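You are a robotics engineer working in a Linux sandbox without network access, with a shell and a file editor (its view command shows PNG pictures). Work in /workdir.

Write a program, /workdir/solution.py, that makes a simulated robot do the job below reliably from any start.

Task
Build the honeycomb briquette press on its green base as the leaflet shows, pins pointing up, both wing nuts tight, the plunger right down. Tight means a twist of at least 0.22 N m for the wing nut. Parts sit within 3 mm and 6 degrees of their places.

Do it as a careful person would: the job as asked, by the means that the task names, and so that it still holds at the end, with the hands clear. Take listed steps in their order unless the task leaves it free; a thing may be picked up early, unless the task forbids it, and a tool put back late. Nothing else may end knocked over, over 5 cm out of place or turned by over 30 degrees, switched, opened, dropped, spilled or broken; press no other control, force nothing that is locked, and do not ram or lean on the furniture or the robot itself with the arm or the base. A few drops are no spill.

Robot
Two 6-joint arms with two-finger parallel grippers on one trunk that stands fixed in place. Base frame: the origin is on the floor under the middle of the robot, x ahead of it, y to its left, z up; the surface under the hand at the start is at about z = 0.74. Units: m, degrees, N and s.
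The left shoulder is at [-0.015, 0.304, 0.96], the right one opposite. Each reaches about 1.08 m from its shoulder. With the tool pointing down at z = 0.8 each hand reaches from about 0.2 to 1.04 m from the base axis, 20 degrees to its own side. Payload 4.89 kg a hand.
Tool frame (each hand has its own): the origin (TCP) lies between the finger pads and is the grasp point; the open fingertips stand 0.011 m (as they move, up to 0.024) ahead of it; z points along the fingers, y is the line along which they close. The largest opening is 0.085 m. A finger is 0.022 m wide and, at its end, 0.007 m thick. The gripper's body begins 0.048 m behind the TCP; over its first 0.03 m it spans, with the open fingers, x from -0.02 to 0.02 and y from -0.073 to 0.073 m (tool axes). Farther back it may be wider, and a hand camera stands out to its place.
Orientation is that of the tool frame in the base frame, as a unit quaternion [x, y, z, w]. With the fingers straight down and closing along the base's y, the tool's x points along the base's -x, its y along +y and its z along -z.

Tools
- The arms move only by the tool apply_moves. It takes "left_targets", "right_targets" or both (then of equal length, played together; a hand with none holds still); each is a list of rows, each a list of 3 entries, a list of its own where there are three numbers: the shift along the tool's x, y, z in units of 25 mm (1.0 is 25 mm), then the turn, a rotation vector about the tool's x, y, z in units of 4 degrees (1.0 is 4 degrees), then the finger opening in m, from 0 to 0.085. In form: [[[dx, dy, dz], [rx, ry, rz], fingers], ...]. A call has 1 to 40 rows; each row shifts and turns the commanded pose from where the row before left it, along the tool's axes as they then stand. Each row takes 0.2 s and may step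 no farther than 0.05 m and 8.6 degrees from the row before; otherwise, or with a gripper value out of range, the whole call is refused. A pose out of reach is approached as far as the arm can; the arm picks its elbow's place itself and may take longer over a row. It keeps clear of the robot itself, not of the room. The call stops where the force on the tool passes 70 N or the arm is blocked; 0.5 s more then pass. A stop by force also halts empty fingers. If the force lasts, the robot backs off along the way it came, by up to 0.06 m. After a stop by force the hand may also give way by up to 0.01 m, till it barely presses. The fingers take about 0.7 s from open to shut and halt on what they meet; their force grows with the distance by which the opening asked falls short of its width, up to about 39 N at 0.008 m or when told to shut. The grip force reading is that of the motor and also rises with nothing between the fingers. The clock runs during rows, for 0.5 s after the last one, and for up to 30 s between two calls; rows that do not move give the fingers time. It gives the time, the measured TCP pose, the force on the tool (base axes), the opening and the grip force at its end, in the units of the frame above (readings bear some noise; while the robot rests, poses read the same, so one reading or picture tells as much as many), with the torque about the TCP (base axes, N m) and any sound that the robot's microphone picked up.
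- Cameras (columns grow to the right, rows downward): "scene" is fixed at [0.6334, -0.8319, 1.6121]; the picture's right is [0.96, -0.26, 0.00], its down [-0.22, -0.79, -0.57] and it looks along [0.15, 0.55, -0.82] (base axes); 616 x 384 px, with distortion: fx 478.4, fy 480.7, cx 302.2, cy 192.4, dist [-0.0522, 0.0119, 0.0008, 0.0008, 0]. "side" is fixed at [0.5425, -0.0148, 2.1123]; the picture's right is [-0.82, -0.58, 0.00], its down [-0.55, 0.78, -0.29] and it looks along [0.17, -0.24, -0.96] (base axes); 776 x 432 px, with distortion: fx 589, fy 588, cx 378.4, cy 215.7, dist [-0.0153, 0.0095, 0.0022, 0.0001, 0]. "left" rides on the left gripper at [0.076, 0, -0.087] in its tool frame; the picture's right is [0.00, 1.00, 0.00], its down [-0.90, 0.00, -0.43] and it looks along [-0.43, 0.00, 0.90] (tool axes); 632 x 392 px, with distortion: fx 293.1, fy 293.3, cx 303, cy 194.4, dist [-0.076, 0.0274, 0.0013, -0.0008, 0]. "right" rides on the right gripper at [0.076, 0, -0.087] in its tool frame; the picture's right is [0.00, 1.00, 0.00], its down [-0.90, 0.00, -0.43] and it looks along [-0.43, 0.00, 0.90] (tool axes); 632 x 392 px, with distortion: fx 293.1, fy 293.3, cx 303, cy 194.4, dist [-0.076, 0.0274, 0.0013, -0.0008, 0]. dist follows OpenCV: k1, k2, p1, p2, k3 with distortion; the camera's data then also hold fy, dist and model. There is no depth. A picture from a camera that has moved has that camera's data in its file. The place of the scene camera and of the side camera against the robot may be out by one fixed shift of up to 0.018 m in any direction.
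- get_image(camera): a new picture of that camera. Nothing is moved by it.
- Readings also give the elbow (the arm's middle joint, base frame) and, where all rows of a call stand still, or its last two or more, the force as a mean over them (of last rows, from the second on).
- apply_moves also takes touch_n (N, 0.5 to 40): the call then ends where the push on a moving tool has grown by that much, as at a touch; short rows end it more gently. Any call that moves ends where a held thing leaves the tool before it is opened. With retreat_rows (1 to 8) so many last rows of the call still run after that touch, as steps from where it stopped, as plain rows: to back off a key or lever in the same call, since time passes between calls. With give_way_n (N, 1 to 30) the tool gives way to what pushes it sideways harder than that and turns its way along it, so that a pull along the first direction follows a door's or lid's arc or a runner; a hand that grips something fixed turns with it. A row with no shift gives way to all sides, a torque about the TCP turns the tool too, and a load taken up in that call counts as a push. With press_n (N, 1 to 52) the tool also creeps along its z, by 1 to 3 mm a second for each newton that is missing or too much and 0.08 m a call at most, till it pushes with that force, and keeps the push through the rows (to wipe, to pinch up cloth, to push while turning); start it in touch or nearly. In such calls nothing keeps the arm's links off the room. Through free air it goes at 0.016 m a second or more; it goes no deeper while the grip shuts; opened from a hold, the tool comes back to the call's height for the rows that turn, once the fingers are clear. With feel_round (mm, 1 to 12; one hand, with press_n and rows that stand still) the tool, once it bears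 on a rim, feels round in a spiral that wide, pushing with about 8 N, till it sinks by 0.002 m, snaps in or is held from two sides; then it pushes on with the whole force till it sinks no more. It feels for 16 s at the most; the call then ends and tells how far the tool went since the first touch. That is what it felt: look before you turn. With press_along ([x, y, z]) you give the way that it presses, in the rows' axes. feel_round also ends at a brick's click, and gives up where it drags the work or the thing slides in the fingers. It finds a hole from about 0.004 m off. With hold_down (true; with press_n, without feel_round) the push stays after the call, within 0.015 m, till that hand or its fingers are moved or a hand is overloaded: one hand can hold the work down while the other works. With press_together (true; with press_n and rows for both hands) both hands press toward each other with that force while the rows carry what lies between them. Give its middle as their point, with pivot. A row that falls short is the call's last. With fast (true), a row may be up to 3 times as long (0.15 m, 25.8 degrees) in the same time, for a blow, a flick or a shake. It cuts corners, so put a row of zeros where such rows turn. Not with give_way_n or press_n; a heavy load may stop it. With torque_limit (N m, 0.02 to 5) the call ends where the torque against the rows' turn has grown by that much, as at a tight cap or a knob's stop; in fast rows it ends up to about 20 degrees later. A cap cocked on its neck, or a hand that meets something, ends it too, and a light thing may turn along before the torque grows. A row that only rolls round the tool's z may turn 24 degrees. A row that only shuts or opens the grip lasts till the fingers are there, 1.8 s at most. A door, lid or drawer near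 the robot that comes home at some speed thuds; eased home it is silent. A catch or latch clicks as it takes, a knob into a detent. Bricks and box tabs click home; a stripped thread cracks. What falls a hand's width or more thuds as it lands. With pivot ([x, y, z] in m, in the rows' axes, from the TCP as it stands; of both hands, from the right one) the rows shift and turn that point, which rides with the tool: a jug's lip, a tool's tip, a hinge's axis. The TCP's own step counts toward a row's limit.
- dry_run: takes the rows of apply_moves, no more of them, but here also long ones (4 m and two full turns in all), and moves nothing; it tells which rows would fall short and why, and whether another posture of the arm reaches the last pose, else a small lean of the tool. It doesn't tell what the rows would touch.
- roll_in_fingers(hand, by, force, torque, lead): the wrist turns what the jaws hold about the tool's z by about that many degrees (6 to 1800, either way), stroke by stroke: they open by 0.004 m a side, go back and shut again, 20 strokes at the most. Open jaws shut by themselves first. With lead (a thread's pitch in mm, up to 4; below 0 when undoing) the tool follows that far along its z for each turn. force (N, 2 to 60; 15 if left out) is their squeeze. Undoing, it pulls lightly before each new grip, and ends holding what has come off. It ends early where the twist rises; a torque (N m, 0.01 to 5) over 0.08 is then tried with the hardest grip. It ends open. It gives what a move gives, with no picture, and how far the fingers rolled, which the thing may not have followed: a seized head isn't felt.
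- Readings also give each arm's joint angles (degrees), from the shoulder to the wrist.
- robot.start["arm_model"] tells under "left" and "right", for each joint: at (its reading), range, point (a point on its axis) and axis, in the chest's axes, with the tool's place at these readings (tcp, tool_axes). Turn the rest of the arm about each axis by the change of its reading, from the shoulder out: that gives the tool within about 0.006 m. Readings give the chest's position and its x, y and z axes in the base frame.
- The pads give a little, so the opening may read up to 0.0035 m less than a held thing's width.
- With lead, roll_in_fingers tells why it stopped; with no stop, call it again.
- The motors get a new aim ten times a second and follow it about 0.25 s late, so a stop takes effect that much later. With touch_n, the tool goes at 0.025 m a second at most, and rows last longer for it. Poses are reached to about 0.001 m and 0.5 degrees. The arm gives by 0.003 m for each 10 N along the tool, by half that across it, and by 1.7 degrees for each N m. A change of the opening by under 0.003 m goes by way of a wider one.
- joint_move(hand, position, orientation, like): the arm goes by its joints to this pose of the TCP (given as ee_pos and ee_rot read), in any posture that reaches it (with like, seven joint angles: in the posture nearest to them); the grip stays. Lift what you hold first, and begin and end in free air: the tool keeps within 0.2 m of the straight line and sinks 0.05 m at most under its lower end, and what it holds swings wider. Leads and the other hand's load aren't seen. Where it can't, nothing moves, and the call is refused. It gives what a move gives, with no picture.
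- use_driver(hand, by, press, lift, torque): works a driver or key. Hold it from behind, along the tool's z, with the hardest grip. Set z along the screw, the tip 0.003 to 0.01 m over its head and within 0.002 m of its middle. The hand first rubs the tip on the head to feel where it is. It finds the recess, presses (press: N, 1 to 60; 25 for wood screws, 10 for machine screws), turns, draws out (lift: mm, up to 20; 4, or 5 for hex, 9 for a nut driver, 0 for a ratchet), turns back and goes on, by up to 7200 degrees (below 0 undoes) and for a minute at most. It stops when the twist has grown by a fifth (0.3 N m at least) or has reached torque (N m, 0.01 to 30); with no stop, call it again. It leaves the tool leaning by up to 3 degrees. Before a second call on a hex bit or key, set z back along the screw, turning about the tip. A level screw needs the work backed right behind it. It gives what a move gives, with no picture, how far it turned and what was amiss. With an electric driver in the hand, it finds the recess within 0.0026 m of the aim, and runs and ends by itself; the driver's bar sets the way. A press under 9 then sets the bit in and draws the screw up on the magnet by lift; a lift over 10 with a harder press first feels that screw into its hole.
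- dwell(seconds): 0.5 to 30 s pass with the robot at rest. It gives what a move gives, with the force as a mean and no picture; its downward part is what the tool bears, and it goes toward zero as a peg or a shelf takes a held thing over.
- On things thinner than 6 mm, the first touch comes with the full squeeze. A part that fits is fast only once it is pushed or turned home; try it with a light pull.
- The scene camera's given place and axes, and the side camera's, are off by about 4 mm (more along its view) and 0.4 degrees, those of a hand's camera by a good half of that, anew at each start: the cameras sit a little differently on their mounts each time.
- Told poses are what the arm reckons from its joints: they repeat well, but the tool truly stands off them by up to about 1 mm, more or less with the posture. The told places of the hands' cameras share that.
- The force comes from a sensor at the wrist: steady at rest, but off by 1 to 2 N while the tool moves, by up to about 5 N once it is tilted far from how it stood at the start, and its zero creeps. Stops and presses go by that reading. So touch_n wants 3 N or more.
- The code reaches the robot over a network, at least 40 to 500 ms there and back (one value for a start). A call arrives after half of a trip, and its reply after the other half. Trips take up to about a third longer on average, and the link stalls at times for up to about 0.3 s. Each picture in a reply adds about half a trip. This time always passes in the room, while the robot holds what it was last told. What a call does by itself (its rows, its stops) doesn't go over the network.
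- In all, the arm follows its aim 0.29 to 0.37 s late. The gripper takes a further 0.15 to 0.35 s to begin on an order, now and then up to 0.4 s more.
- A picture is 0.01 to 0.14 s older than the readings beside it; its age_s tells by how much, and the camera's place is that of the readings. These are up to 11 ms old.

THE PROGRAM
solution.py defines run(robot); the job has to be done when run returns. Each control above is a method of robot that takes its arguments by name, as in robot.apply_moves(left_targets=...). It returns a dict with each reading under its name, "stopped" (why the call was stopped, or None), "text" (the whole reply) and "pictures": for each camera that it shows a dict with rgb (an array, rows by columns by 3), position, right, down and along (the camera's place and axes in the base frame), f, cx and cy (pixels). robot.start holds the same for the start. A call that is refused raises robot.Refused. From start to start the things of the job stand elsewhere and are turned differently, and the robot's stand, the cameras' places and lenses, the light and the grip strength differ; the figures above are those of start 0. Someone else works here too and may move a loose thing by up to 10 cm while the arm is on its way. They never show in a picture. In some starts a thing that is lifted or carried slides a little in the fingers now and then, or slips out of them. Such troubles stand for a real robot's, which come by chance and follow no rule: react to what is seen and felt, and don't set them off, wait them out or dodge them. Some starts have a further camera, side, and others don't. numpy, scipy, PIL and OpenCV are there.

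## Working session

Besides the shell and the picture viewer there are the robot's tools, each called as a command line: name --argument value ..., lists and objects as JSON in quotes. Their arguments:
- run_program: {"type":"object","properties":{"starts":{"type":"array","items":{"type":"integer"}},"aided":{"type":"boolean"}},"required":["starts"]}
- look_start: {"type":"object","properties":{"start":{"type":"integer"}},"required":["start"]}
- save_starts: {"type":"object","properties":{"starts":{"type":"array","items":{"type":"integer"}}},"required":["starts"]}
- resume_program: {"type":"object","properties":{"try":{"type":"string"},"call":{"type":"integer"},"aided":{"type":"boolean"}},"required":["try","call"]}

Start 0 reads:
time: 0.0
left_ee_pos: [0.4743, -0.0057, 1.1034]
left_ee_rot: [-0.001, 1.0, 0.0, 0.0]
left_force: [0.0, 0.0, 0.0]
left_ft_torque: [0.0, 0.0, 0.0]
left_gripper_width: 0.0851
left_gripper_force: 0.1
left_joint angles: [32.7, 11.9, 0.0, 82.5, 94.5, 90.0, 32.8]
left_elbow: [0.13, 0.367, 1.3759]
right_ee_pos: [0.4769, -0.3918, 1.0313]
right_ee_rot: [0.0, 1.0, 0.0, 0.0]
right_force: [0.0, 0.0, 0.0]
right_ft_torque: [0.0, 0.0, 0.0]
right_gripper_width: 0.0851
right_gripper_force: 0.0
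right_joint angles: [-14.9, -11.2, 0.0, 116.5, 105.4, 90.0, -14.9]
right_elbow: [-0.0179, -0.3919, 1.3769]
chest position: [0.0, 0.0001, 0.9601]
chest axes: [[1.0, 0.0004, 0.0], [-0.0004, 1.0, 0.0], [0.0, 0.0, 1.0]]
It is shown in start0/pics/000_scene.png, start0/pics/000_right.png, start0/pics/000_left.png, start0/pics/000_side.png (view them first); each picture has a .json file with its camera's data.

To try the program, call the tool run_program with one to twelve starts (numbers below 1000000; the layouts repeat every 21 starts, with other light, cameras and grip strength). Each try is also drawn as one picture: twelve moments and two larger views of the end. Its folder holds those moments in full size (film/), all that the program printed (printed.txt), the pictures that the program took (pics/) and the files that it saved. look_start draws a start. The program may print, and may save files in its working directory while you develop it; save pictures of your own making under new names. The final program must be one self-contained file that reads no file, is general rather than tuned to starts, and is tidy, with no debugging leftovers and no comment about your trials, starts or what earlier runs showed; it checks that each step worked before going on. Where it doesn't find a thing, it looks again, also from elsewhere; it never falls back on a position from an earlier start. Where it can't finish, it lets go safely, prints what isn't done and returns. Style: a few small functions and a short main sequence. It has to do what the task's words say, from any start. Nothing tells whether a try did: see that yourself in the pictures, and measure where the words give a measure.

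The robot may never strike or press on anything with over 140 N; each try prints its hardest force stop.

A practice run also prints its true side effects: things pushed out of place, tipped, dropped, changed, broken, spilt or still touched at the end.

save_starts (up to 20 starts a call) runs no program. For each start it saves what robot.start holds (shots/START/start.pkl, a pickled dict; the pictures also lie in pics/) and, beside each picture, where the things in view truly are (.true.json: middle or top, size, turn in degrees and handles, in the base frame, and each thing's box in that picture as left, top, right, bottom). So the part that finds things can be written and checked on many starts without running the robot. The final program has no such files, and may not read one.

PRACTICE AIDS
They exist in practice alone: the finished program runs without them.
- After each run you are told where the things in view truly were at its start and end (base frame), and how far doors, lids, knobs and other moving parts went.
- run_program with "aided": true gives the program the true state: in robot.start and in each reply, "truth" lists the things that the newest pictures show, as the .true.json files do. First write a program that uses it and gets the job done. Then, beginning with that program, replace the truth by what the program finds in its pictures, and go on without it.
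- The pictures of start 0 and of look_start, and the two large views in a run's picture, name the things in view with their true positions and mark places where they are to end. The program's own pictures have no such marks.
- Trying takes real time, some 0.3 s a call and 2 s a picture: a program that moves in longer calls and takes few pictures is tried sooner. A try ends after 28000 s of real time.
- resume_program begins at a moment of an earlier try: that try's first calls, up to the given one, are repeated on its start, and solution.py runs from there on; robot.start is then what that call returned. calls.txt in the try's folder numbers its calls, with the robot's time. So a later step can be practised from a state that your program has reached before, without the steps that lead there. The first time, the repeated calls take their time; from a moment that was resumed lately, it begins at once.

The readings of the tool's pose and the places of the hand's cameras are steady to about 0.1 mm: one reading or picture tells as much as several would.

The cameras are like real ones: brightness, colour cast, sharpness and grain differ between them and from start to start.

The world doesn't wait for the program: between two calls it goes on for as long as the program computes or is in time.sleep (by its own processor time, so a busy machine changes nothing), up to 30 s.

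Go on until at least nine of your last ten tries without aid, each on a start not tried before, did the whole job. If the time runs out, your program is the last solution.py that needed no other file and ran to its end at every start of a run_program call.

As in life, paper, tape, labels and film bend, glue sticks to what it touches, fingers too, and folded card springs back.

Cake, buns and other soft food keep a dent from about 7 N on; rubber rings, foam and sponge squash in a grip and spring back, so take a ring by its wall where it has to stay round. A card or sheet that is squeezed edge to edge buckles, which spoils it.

```bash
cd /workdir; ls -laR . | head -50; nproc; free -g; python3 -c "import cv2, numpy, scipy; print(cv2.__version__, numpy.__version__, scipy.__version__)"
```

```text
.:
total 16
drwxr-xr-x  4 agent agent 4096 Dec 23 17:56 .
drwxr-xr-x 22 root  root  4096 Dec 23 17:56 ..
drwxr-xr-x  2 agent agent 4096 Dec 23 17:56 pics
drwxr-xr-x  3 agent agent 4096 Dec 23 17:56 start0

./pics:
total 8
drwxr-xr-x 2 agent agent 4096 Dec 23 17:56 .
drwxr-xr-x 4 agent agent 4096 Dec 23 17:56 ..

./start0:
total 12
drwxr-xr-x 3 agent agent 4096 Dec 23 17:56 .
drwxr-xr-x 4 agent agent 4096 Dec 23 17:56 ..
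drwxr-xr-x 2 agent agent 4096 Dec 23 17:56 pics

./start0/pics:
total 1500
drwxr-xr-x 2 agent agent   4096 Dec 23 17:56 .
drwxr-xr-x 3 agent agent   4096 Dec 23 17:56 ..
-rw-r--r-- 1 agent agent    275 Jan  1  1970 000_left.json
-rw-r--r-- 1 agent agent 308816 Jan  1  1970 000_left.png
-rw-r--r-- 1 agent agent    272 Jan  1  1970 000_right.json
-rw-r--r-- 1 agent agent 347971 Jan  1  1970 000_right.png
-rw-r--r-- 1 agent agent    276 Jan  1  1970 000_scene.json
-rw-r--r-- 1 agent agent 341771 Jan  1  1970 000_scene.png
-rw-r--r-- 1 agent agent    275 Jan  1  1970 000_side.json
-rw-r--r-- 1 agent agent 507376 Jan  1  1970 000_side.png
2
               total        used        free      shared  buff/cache   available
Mem:               3           0           3           0           0           3
Swap:              0           0           0
4.12.0 2.3.5 1.16.1
```

View /workdir/start0/pics/000_scene.png

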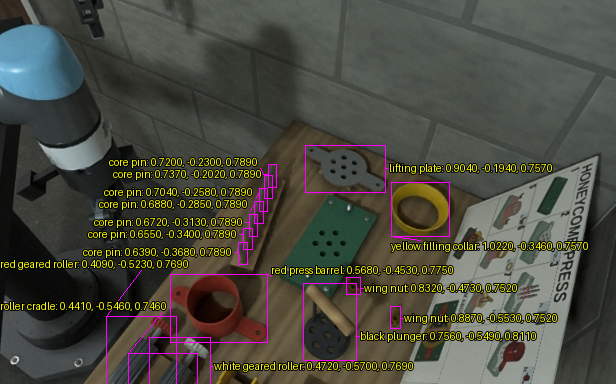

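View /workdir/start0/pics/000_right.png

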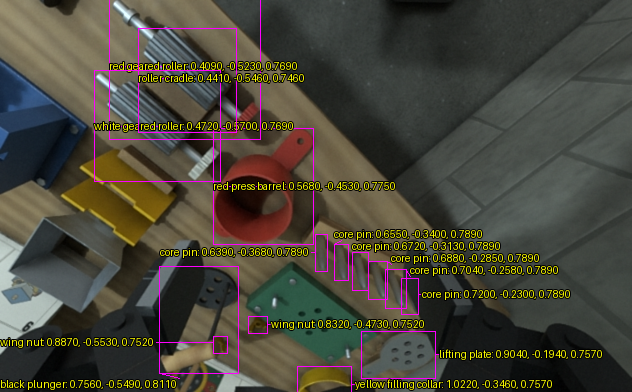

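View /workdir/start0/pics/000_left.png

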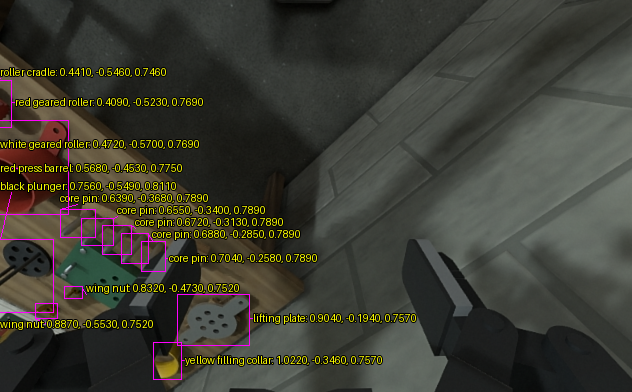

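View /workdir/start0/pics/000_side.png

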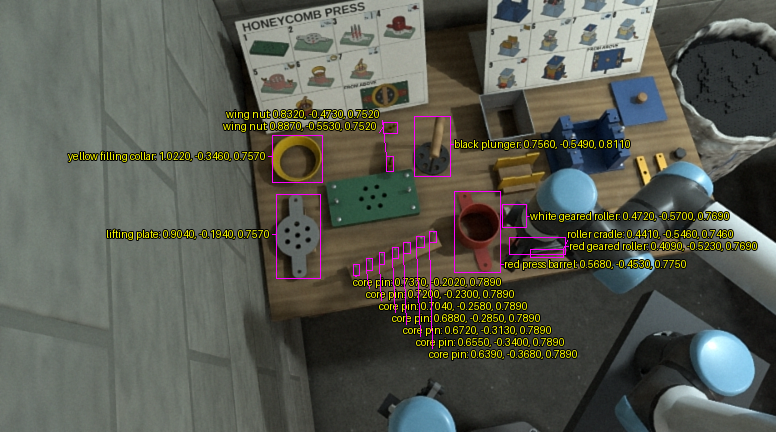

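save_starts --starts '[0,1,2,3,4,5,6,7,8,9,10,11,12,13,14,15,16,17,18,19]'

```text
shots/0: start.pkl, pics/000_scene.true.json, pics/000_right.true.json, pics/000_left.true.json, pics/000_side.true.json
shots/1: start.pkl, pics/000_scene.true.json, pics/000_right.true.json, pics/000_left.true.json, pics/000_side.true.json
shots/2: start.pkl, pics/000_scene.true.json, pics/000_right.true.json, pics/000_left.true.json, pics/000_side.true.json
shots/3: start.pkl, pics/000_scene.true.json, pics/000_right.true.json, pics/000_left.true.json, pics/000_side.true.json
shots/4: start.pkl, pics/000_scene.true.json, pics/000_right.true.json, pics/000_left.true.json, pics/000_side.true.json
shots/5: start.pkl, pics/000_scene.true.json, pics/000_right.true.json, pics/000_left.true.json, pics/000_side.true.json
shots/6: start.pkl, pics/000_scene.true.json, pics/000_right.true.json, pics/000_left.true.json, pics/000_side.true.json
shots/7: start.pkl, pics/000_scene.true.json, pics/000_right.true.json, pics/000_left.true.json, pics/000_side.true.json
shots/8: start.pkl, pics/000_scene.true.json, pics/000_right.true.json, pics/000_left.true.json, pics/000_side.true.json
shots/9: start.pkl, pics/000_scene.true.json, pics/000_right.true.json, pics/000_left.true.json, pics/000_side.true.json
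shots/10: start.pkl, pics/000_scene.true.json, pics/000_right.true.json, pics/000_left.true.json, pics/000_side.true.json
shots/11: start.pkl, pics/000_scene.true.json, pics/000_right.true.json, pics/000_left.true.json, pics/000_side.true.json
shots/12: start.pkl, pics/000_scene.true.json, pics/000_right.true.json, pics/000_left.true.json, pics/000_side.true.json
shots/13: start.pkl, pics/000_scene.true.json, pics/000_right.true.json, pics/000_left.true.json, pics/000_side.true.json
shots/14: start.pkl, pics/000_scene.true.json, pics/000_right.true.json, pics/000_left.true.json, pics/000_side.true.json
shots/15: start.pkl, pics/000_scene.true.json, pics/000_right.true.json, pics/000_left.true.json, pics/000_side.true.json
shots/16: start.pkl, pics/000_scene.true.json, pics/000_right.true.json, pics/000_left.true.json, pics/000_side.true.json
shots/17: start.pkl, pics/000_scene.true.json, pics/000_right.true.json, pics/000_left.true.json, pics/000_side.true.json
shots/18: start.pkl, pics/000_scene.true.json, pics/000_right.true.json, pics/000_left.true.json, pics/000_side.true.json
shots/19: start.pkl, pics/000_scene.true.json, pics/000_right.true.json, pics/000_left.true.json, pics/000_side.true.json
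```

```bash
cd /workdir; cat start0/pics/*.json; ls -R shots | head -40
```

```text
{"position": [0.3989, -0.0049, 1.1902], "right": [-0.0026, 1.0, -0.0003], "down": [0.9035, 0.0025, 0.4287], "along": [0.4287, 0.0009, -0.9035], "f": 293.1, "cx": 303.0, "cy": 194.4, "fy": 293.3, "dist": [-0.076, 0.0274, 0.0013, -0.0008, 0], "model": "radial", "age_s": 0.118}{"position": [0.4008, -0.3919, 1.1187], "right": [-0.0017, 1.0, -0.001], "down": [0.903, 0.002, 0.4296], "along": [0.4296, -0.0001, -0.903], "f": 293.1, "cx": 303.0, "cy": 194.4, "fy": 293.3, "dist": [-0.076, 0.0274, 0.0013, -0.0008, 0], "model": "radial", "age_s": 0.102}{"position": [0.6334, -0.8319, 1.6121], "right": [0.9646, -0.2637, 0.0], "down": [-0.2159, -0.7899, -0.574], "along": [0.1514, 0.5537, -0.8188], "f": 478.4, "cx": 302.2, "cy": 192.4, "fy": 480.7, "dist": [-0.0522, 0.0119, 0.0008, 0.0008, 0], "model": "radial", "age_s": 0.124}{"position": [0.5425, -0.0148, 2.1123], "right": [-0.8161, -0.578, 0.0], "down": [-0.5531, 0.781, -0.2901], "along": [0.1677, -0.2367, -0.957], "f": 589.0, "cx": 378.4, "cy": 215.7, "fy": 588.0, "dist": [-0.0153, 0.0095, 0.0022, 0.0001, 0], "model": "radial", "age_s": 0.112}shots:
0
1
10
11
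12
13
14
15
16
17
18
19
2
3
4
5
6
7
8
9

shots/0:
pics
start.pkl

shots/0/pics:
000_left.json
000_left.png
000_left.true.json
000_right.json
000_right.png
000_right.true.json
000_scene.json
000_scene.png
000_scene.true.json
000_side.json
000_side.png
000_side.true.json
```

```bash
cd /workdir; cat shots/0/pics/000_side.true.json; echo; python3 -c "
import pickle
s=pickle.load(open('shots/0/start.pkl','rb'))
for k,v in s.items():
    if k=='pictures':
        for c,p in v.items(): print(c,{a:(b if a!='rgb' else b.shape) for a,b in p.items()})
    else: print(k,v)
"; ls shots/*/pics/*.png | wc -l
```

```text
{"time_s": 0.0, "things": [{"name": "lifting plate", "centre": [0.904, -0.194, 0.757], "size": [0.206, 0.103, 0.006], "yaw": -49.0, "tilt": 0, "foot_top_z": [0.754, 0.76], "box": [276, 194, 320, 278]}, {"name": "core pin", "centre": [0.737, -0.202, 0.789], "size": [0.012, 0.012, 0.086], "yaw": -121.0, "tilt": 0, "foot_top_z": [0.746, 0.832], "box": [353, 264, 359, 275]}, {"name": "core pin", "centre": [0.72, -0.23, 0.789], "size": [0.012, 0.012, 0.086], "yaw": -121.0, "tilt": 0, "foot_top_z": [0.746, 0.832], "box": [366, 258, 372, 270]}, {"name": "core pin", "centre": [0.704, -0.258, 0.789], "size": [0.012, 0.012, 0.086], "yaw": -121.0, "tilt": 0, "foot_top_z": [0.746, 0.832], "box": [379, 252, 384, 264]}, {"name": "core pin", "centre": [0.688, -0.285, 0.789], "size": [0.012, 0.012, 0.086], "yaw": -121.0, "tilt": 0, "foot_top_z": [0.746, 0.832], "box": [392, 247, 398, 258]}, {"name": "core pin", "centre": [0.672, -0.313, 0.789], "size": [0.012, 0.012, 0.086], "yaw": -121.0, "tilt": 0, "foot_top_z": [0.746, 0.832], "box": [403, 242, 410, 253]}, {"name": "core pin", "centre": [0.655, -0.34, 0.789], "size": [0.012, 0.012, 0.086], "yaw": -121.0, "tilt": 0, "foot_top_z":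 [0.746, 0.832], "box": [416, 236, 424, 247]}, {"name": "core pin", "centre": [0.639, -0.368, 0.789], "size": [0.012, 0.012, 0.086], "yaw": -121.0, "tilt": 0, "foot_top_z": [0.746, 0.832], "box": [429, 231, 436, 242]}, {"name": "red press barrel", "centre": [0.568, -0.453, 0.775], "size": [0.206, 0.096, 0.07], "yaw": -41.0, "tilt": 0, "foot_top_z": [0.74, 0.81], "box": [454, 191, 500, 272]}, {"name": "yellow filling collar", "centre": [1.022, -0.346, 0.757], "size": [0.124, 0.124, 0.034], "yaw": -137.0, "tilt": 0, "foot_top_z": [0.74, 0.774], "box": [272, 135, 322, 182]}, {"name": "black plunger", "centre": [0.756, -0.549, 0.811], "size": [0.088, 0.1, 0.143], "yaw": -155.0, "tilt": 0, "foot_top_z": [0.74, 0.883], "box": [414, 116, 450, 176]}, {"name": "wing nut", "centre": [0.887, -0.553, 0.752], "size": [0.036, 0.018, 0.024], "yaw": -119.0, "tilt": 0, "foot_top_z": [0.74, 0.764], "box": [383, 122, 397, 133]}, {"name": "wing nut", "centre": [0.832, -0.473, 0.752], "size": [0.036, 0.018, 0.024], "yaw": -66.0, "tilt": 0, "foot_top_z": [0.74, 0.764], "box": [386, 156, 393, 171]}, {"name": "red geared roller", "centre": [0.409, -0.523, 0.769], "size": [0.042, 0.042, 0.181], "yaw": -45.0, "tilt": 90, "foot_top_z": [0.745, 0.792], "box": [509, 237, 565, 254]}, {"name": "white geared roller", "centre": [0.472, -0.57, 0.769], "size": [0.042, 0.042, 0.158], "yaw": 135.0, "tilt": 90, "foot_top_z": [0.745, 0.792], "box": [502, 204, 526, 227]}, {"name": "roller cradle", "centre": [0.441, -0.546, 0.746], "size": [0.08, 0.124, 0.012], "yaw": -135.0, "tilt": 0, "foot_top_z": [0.74, 0.752], "box": [530, 249, 563, 257]}]}
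stopped None
text time: 0.0
left_ee_pos: [0.4743, -0.0057, 1.1034]
left_ee_rot: [-0.001, 1.0, 0.0, 0.0]
left_force: [0.0, 0.0, 0.0]
left_ft_torque: [0.0, 0.0, 0.0]
left_gripper_width: 0.0851
left_gripper_force: 0.1
left_joint angles: [32.7, 11.9, 0.0, 82.5, 94.5, 90.0, 32.8]
left_elbow: [0.13, 0.367, 1.3759]
right_ee_pos: [0.4769, -0.3918, 1.0313]
right_ee_rot: [0.0, 1.0, 0.0, 0.0]
right_force: [0.0, 0.0, 0.0]
right_ft_torque: [0.0, 0.0, 0.0]
right_gripper_width: 0.0851
right_gripper_force: 0.0
right_joint angles: [-14.9, -11.2, 0.0, 116.5, 105.4, 90.0, -14.9]
right_elbow: [-0.0179, -0.3919, 1.3769]
chest position: [0.0, 0.0001, 0.9601]
chest axes: [[1.0, 0.0004, 0.0], [-0.0004, 1.0, 0.0], [0.0, 0.0, 1.0]]
time 0.0
left_ee_pos [0.4743, -0.0057, 1.1034]
left_ee_rot [-0.001, 1.0, 0.0, 0.0]
left_force [0.0, 0.0, 0.0]
left_ft_torque [0.0, 0.0, 0.0]
left_gripper_width 0.0851
left_gripper_force 0.1
left_joint angles [32.7, 11.9, 0.0, 82.5, 94.5, 90.0, 32.8]
left_elbow [0.13, 0.367, 1.3759]
right_ee_pos [0.4769, -0.3918, 1.0313]
right_ee_rot [0.0, 1.0, 0.0, 0.0]
right_force [0.0, 0.0, 0.0]
right_ft_torque [0.0, 0.0, 0.0]
right_gripper_width 0.0851
right_gripper_force 0.0
right_joint angles [-14.9, -11.2, 0.0, 116.5, 105.4, 90.0, -14.9]
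right_elbow [-0.0179, -0.3919, 1.3769]
chest position [0.0, 0.0001, 0.9601]
chest axes [[1.0, 0.0004, 0.0], [-0.0004, 1.0, 0.0], [0.0, 0.0, 1.0]]
scene {'position': array([ 0.6334, -0.8319,  1.6121]), 'right': array([ 0.9646, -0.2637,  0.    ]), 'down': array([-0.2159, -0.7899, -0.574 ]), 'along': array([ 0.1514,  0.5537, -0.8188]), 'f': 478.4, 'cx': 302.2, 'cy': 192.4, 'fy': 480.7, 'dist': array([-0.0522,  0.0119,  0.0008,  0.0008,  0.    ]), 'model': 'radial', 'age_s': 0.124, 'rgb': (384, 616, 3)}
right {'position': array([ 0.4008, -0.3919,  1.1187]), 'right': array([-0.0017,  1.    , -0.001 ]), 'down': array([0.903 , 0.002 , 0.4296]), 'along': array([ 4.296e-01, -1.000e-04, -9.030e-01]), 'f': 293.1, 'cx': 303.0, 'cy': 194.4, 'fy': 293.3, 'dist': array([-0.076 ,  0.0274,  0.0013, -0.0008,  0.    ]), 'model': 'radial', 'age_s': 0.102, 'rgb': (392, 632, 3)}
left {'position': array([ 0.3989, -0.0049,  1.1902]), 'right': array([-2.6e-03,  1.0e+00, -3.0e-04]), 'down': array([0.9035, 0.0025, 0.4287]), 'along': array([ 4.287e-01,  9.000e-04, -9.035e-01]), 'f': 293.1, 'cx': 303.0, 'cy': 194.4, 'fy': 293.3, 'dist': array([-0.076 ,  0.0274,  0.0013, -0.0008,  0.    ]), 'model': 'radial', 'age_s': 0.118, 'rgb': (392, 632, 3)}
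side {'position': array([ 0.5425, -0.0148,  2.1123]), 'right': array([-0.8161, -0.578 ,  0.    ]), 'down': array([-0.5531,  0.781 , -0.2901]), 'along': array([ 0.1677, -0.2367, -0.957 ]), 'f': 589.0, 'cx': 378.4, 'cy': 215.7, 'fy': 588.0, 'dist': array([-0.0153,  0.0095,  0.0022,  0.0001,  0.    ]), 'model': 'radial', 'age_s': 0.112, 'rgb': (432, 776, 3)}
arm_model {'left': {'at': [32.74, 11.94, 0.0, 82.52, 94.46, 89.98, 32.79], 'range': [[-170.0, 170.0], [-95.0, 112.0], [0.0, 0.0], [2.0, 164.0], [-66.0, 273.0], [-170.0, 170.0], [-175.0, 175.0]], 'point': [[0.06, 0.42, 0.0], [-0.0146, 0.3039, 0.0], [-0.0146, 0.3039, 0.0], [0.1302, 0.3666, 0.4158], [0.4589, 0.1552, 0.3854], [0.3902, 0.0484, 0.3854], [0.4743, -0.0058, 0.2854]], 'axis': [[0.0, 0.0, -1.0], [0.5409, 0.8411, 0.0], [0.0, 0.0, 0.0], [0.5409, 0.8411, 0.0], [-0.5409, -0.8411, 0.0], [0.8411, -0.5409, 0.0001], [0.0001, 0.0003, 1.0]], 'slides': [False, False, False, False, False, False, False], 'tcp': [0.4743, -0.0058, 0.1433], 'tool_axes': [[-1.0, -0.0008, 0.0001], [-0.0008, 1.0, -0.0003], [-0.0001, -0.0003, -1.0]]}, 'right': {'at': [-14.88, -11.22, 0.0, 116.54, 105.38, 90.01, -14.87], 'range': [[-170.0, 170.0], [-95.0, 112.0], [0.0, 0.0], [2.0, 164.0], [-66.0, 273.0], [-170.0, 170.0], [-175.0, 175.0]], 'point': [[0.06, -0.42, 0.0], [0.0954, -0.2866, 0.0], [0.0954, -0.2866, 0.0], [-0.0181, -0.392, 0.4169], [0.3473, -0.4891, 0.3133], [0.3799, -0.3663, 0.3133], [0.4766, -0.392, 0.2134]], 'axis': [[0.0, 0.0, 1.0], [0.2567, 0.9665, 0.0], [0.0, 0.0, 0.0], [0.2567, 0.9665, 0.0], [-0.2567, -0.9665, 0.0], [-0.9665, 0.2567, -0.0009], [0.0008, -0.0005, -1.0]], 'slides': [False, False, False, False, False, False, False], 'tcp': [0.4767, -0.3921, 0.0713], 'tool_axes': [[-1.0, 0.0001, -0.0008], [0.0001, 1.0, -0.0005], [0.0008, -0.0005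, -1.0]]}}
80
```

View /workdir/shots/0/pics/000_side.png

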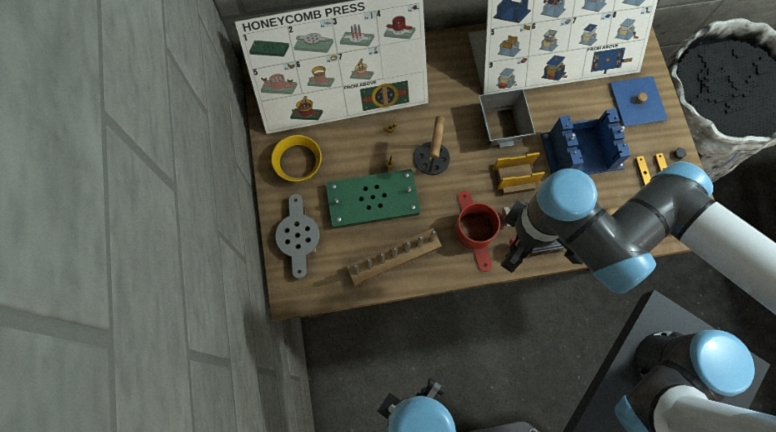

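```bash
cd /workdir; mkdir -p v; cat > mont.py <<'E'
import sys, cv2, numpy as np
def mont(files, out, cols=2, w=776, labels=None):
    ims=[]
    for i,f in enumerate(files):
        im=cv2.imread(f) if isinstance(f,str) else f
        s=w/im.shape[1]
        im=cv2.resize(im,(w,int(im.shape[0]*s)),interpolation=cv2.INTER_AREA if s<1 else cv2.INTER_CUBIC)
        l=labels[i] if labels else (f if isinstance(f,str) else '')
        cv2.putText(im,str(l)[-40:],(4,14),cv2.FONT_HERSHEY_SIMPLEX,0.45,(0,255,255),1)
        ims.append(im)
    h=max(i.shape[0] for i in ims)
    rows=(len(ims)+cols-1)//cols
    M=np.zeros((rows*h,cols*w,3),np.uint8)
    for k,im in enumerate(ims):
        r,c=divmod(k,cols); M[r*h:r*h+im.shape[0],c*w:(c+1)*w]=im
    cv2.imwrite(out,M)
if __name__=='__main__':
    mont(sys.argv[4:],sys.argv[1],int(sys.argv[2]),int(sys.argv[3]))
E
python3 mont.py v/side_a.png 3 620 shots/{1,2,3,4,5,6,7,8,9}/pics/000_side.png
python3 mont.py v/scene_a.png 3 620 shots/{1,2,3,4,5,6,7,8,9}/pics/000_scene.png
python3 - <<'E'
import pickle,json,glob,numpy as np
for s in range(20):
    st=pickle.load(open(f'/workdir/shots/{s}/start.pkl','rb'))
    print(s, st['left_ee_pos'],st['left_ee_rot'],st['right_ee_pos'],st['right_ee_rot'],st['chest position'],{c:(p['rgb'].shape[:2],p['f']) for c,p in st['pictures'].items()})
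E
```

```text
0 [0.4743, -0.0057, 1.1034] [-0.001, 1.0, 0.0, 0.0] [0.4769, -0.3918, 1.0313] [0.0, 1.0, 0.0, 0.0] [0.0, 0.0001, 0.9601] {'scene': ((384, 616), 478.4), 'right': ((392, 632), 293.1), 'left': ((392, 632), 293.1), 'side': ((432, 776), 589.0)}
1 [0.5592, 0.0308, 1.0412] [-0.001, 1.0, 0.0, -0.001] [0.5318, -0.4789, 1.0059] [0.0, 1.0, 0.0, 0.0] [0.0001, 0.0001, 0.9601] {'scene': ((384, 616), 497.0), 'right': ((392, 632), 293.1), 'left': ((392, 632), 293.1), 'side': ((432, 776), 555.7)}
2 [0.5604, 0.0131, 1.0184] [-0.001, 1.0, 0.0, 0.0] [0.5003, -0.5326, 1.0477] [0.0, 1.0, 0.0, -0.001] [0.0001, -0.0001, 0.96] {'scene': ((384, 616), 497.0), 'right': ((392, 632), 293.1), 'left': ((392, 632), 293.1), 'side': ((432, 776), 431.3)}
3 [0.5954, 0.0307, 1.005] [0.0, 1.0, 0.0, 0.001] [0.4301, -0.4566, 0.9946] [0.0, 1.0, 0.0, 0.0] [-0.0, 0.0001, 0.96] {'scene': ((384, 616), 497.0), 'right': ((392, 632), 293.1), 'left': ((392, 632), 293.1), 'side': ((432, 776), 589.0)}
4 [0.561, -0.0032, 1.0578] [-0.001, 1.0, 0.0, 0.001] [0.5601, -0.5737, 1.0492] [-0.001, 1.0, 0.0, 0.001] [-0.0, 0.0002, 0.9601] {'scene': ((384, 616), 497.0), 'right': ((392, 632), 293.1), 'left': ((392, 632), 293.1), 'side': ((432, 776), 589.0)}
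5 [0.4742, 0.0103, 1.1001] [0.0, 1.0, 0.0, 0.0] [0.4907, -0.3525, 1.0198] [-0.001, 1.0, 0.0, 0.001] [0.0001, -0.0001, 0.9597] {'scene': ((384, 616), 337.8), 'right': ((392, 632), 293.1), 'left': ((392, 632), 293.1), 'side': ((432, 776), 589.0)}
6 [0.558, 0.0523, 1.0604] [-0.001, 1.0, 0.0, 0.0] [0.4198, -0.4723, 1.0491] [-0.001, 1.0, 0.0, 0.0] [0.0001, 0.0, 0.96] {'scene': ((384, 616), 393.6), 'right': ((392, 632), 293.1), 'left': ((392, 632), 293.1), 'side': ((432, 776), 589.0)}
7 [0.56, 0.02, 1.0535] [0.0, 1.0, 0.0, 0.0] [0.5005, -0.4791, 1.0006] [-0.001, 1.0, 0.0, 0.0] [-0.0001, -0.0, 0.9601] {'scene': ((384, 616), 497.0), 'right': ((392, 632), 293.1), 'left': ((392, 632), 293.1), 'side': ((432, 776), 589.0)}
8 [0.474, -0.011, 1.104] [-0.001, 1.0, 0.0, 0.0] [0.5399, -0.4909, 1.0261] [-0.001, 1.0, 0.0, 0.0] [0.0, 0.0001, 0.96] {'scene': ((384, 616), 437.4), 'right': ((392, 632), 293.1), 'left': ((392, 632), 293.1), 'side': ((432, 776), 459.9)}
9 [0.4727, 0.0406, 1.1042] [-0.001, 1.0, 0.0, 0.0] [0.519, -0.449, 1.1037] [0.0, 1.0, 0.0, 0.0] [-0.0001, 0.0, 0.96] {'scene': ((384, 616), 471.9), 'right': ((392, 632), 293.1), 'left': ((392, 632), 293.1), 'side': ((432, 776), 537.5)}
10 [0.5593, 0.0316, 1.0922] [0.0, 1.0, 0.001, -0.001] [0.5821, -0.4786, 1.0633] [-0.001, 1.0, 0.0, 0.0] [0.0003, -0.0001, 0.96] {'scene': ((384, 616), 443.6), 'right': ((392, 632), 293.1), 'left': ((392, 632), 293.1), 'side': ((432, 776), 589.0)}
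11 [0.4719, -0.04, 1.102] [0.0, 1.0, 0.0, -0.001] [0.4709, -0.5099, 1.0537] [0.0, 1.0, 0.0, 0.0] [-0.0, -0.0001, 0.9599] {'scene': ((384, 616), 356.9), 'right': ((392, 632), 293.1), 'left': ((392, 632), 293.1), 'side': ((432, 776), 450.5)}
12 [0.5578, 0.0547, 1.0801] [0.0, 1.0, 0.0, 0.0] [0.5112, -0.491, 1.0065] [0.0, 1.0, 0.0, 0.0] [0.0001, 0.0001, 0.9599] {'scene': ((384, 616), 478.7), 'right': ((392, 632), 293.1), 'left': ((392, 632), 293.1), 'side': ((432, 776), 589.0)}
13 [0.5573, 0.0554, 1.0783] [0.0, 1.0, 0.0, 0.0] [0.4823, -0.5122, 1.0424] [-0.001, 1.0, 0.0, 0.0] [0.0, -0.0, 0.9599] {'scene': ((384, 616), 497.0), 'right': ((392, 632), 293.1), 'left': ((392, 632), 293.1), 'side': ((432, 776), 589.0)}
14 [0.5597, -0.0214, 1.0525] [-0.001, 1.0, -0.001, -0.001] [0.5849, -0.4738, 1.0072] [0.0, 1.0, 0.0, 0.0] [0.0001, 0.0001, 0.9601] {'scene': ((384, 616), 497.0), 'right': ((392, 632), 293.1), 'left': ((392, 632), 293.1), 'side': ((432, 776), 589.0)}
15 [0.5603, 0.0033, 1.0816] [-0.001, 1.0, 0.0, 0.0] [0.4793, -0.4088, 1.1028] [0.0, 1.0, 0.0, 0.002] [-0.0, 0.0, 0.9601] {'scene': ((384, 616), 497.0), 'right': ((392, 632), 293.1), 'left': ((392, 632), 293.1), 'side': ((432, 776), 439.9)}
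16 [0.5604, 0.0108, 1.0751] [-0.001, 1.0, 0.0, 0.0] [0.5529, -0.5253, 1.0573] [0.001, 1.0, 0.001, 0.0] [0.0001, 0.0003, 0.9602] {'scene': ((384, 616), 497.0), 'right': ((392, 632), 293.1), 'left': ((392, 632), 293.1), 'side': ((432, 776), 589.0)}
17 [0.5601, 0.0197, 1.0478] [-0.001, 1.0, 0.0, 0.0] [0.5721, -0.5164, 1.0142] [0.0, 1.0, 0.0, 0.0] [-0.0001, 0.0001, 0.96] {'scene': ((384, 616), 444.3), 'right': ((392, 632), 293.1), 'left': ((392, 632), 293.1), 'side': ((432, 776), 425.8)}
18 [0.5597, 0.0403, 1.0823] [-0.001, 1.0, 0.0, 0.001] [0.4612, -0.4989, 1.0126] [-0.001, 1.0, 0.0, 0.001] [0.0, -0.0, 0.9598] {'scene': ((384, 616), 497.0), 'right': ((392, 632), 293.1), 'left': ((392, 632), 293.1), 'side': ((432, 776), 536.4)}
19 [0.5562, 0.0694, 1.0435] [0.0, 1.0, 0.0, 0.0] [0.5385, -0.5103, 1.0811] [0.0, 1.0, 0.0, 0.0] [-0.0, -0.0001, 0.96] {'scene': ((384, 616), 402.5), 'right': ((392, 632), 293.1), 'left': ((392, 632), 293.1), 'side': ((432, 776), 589.0)}
```

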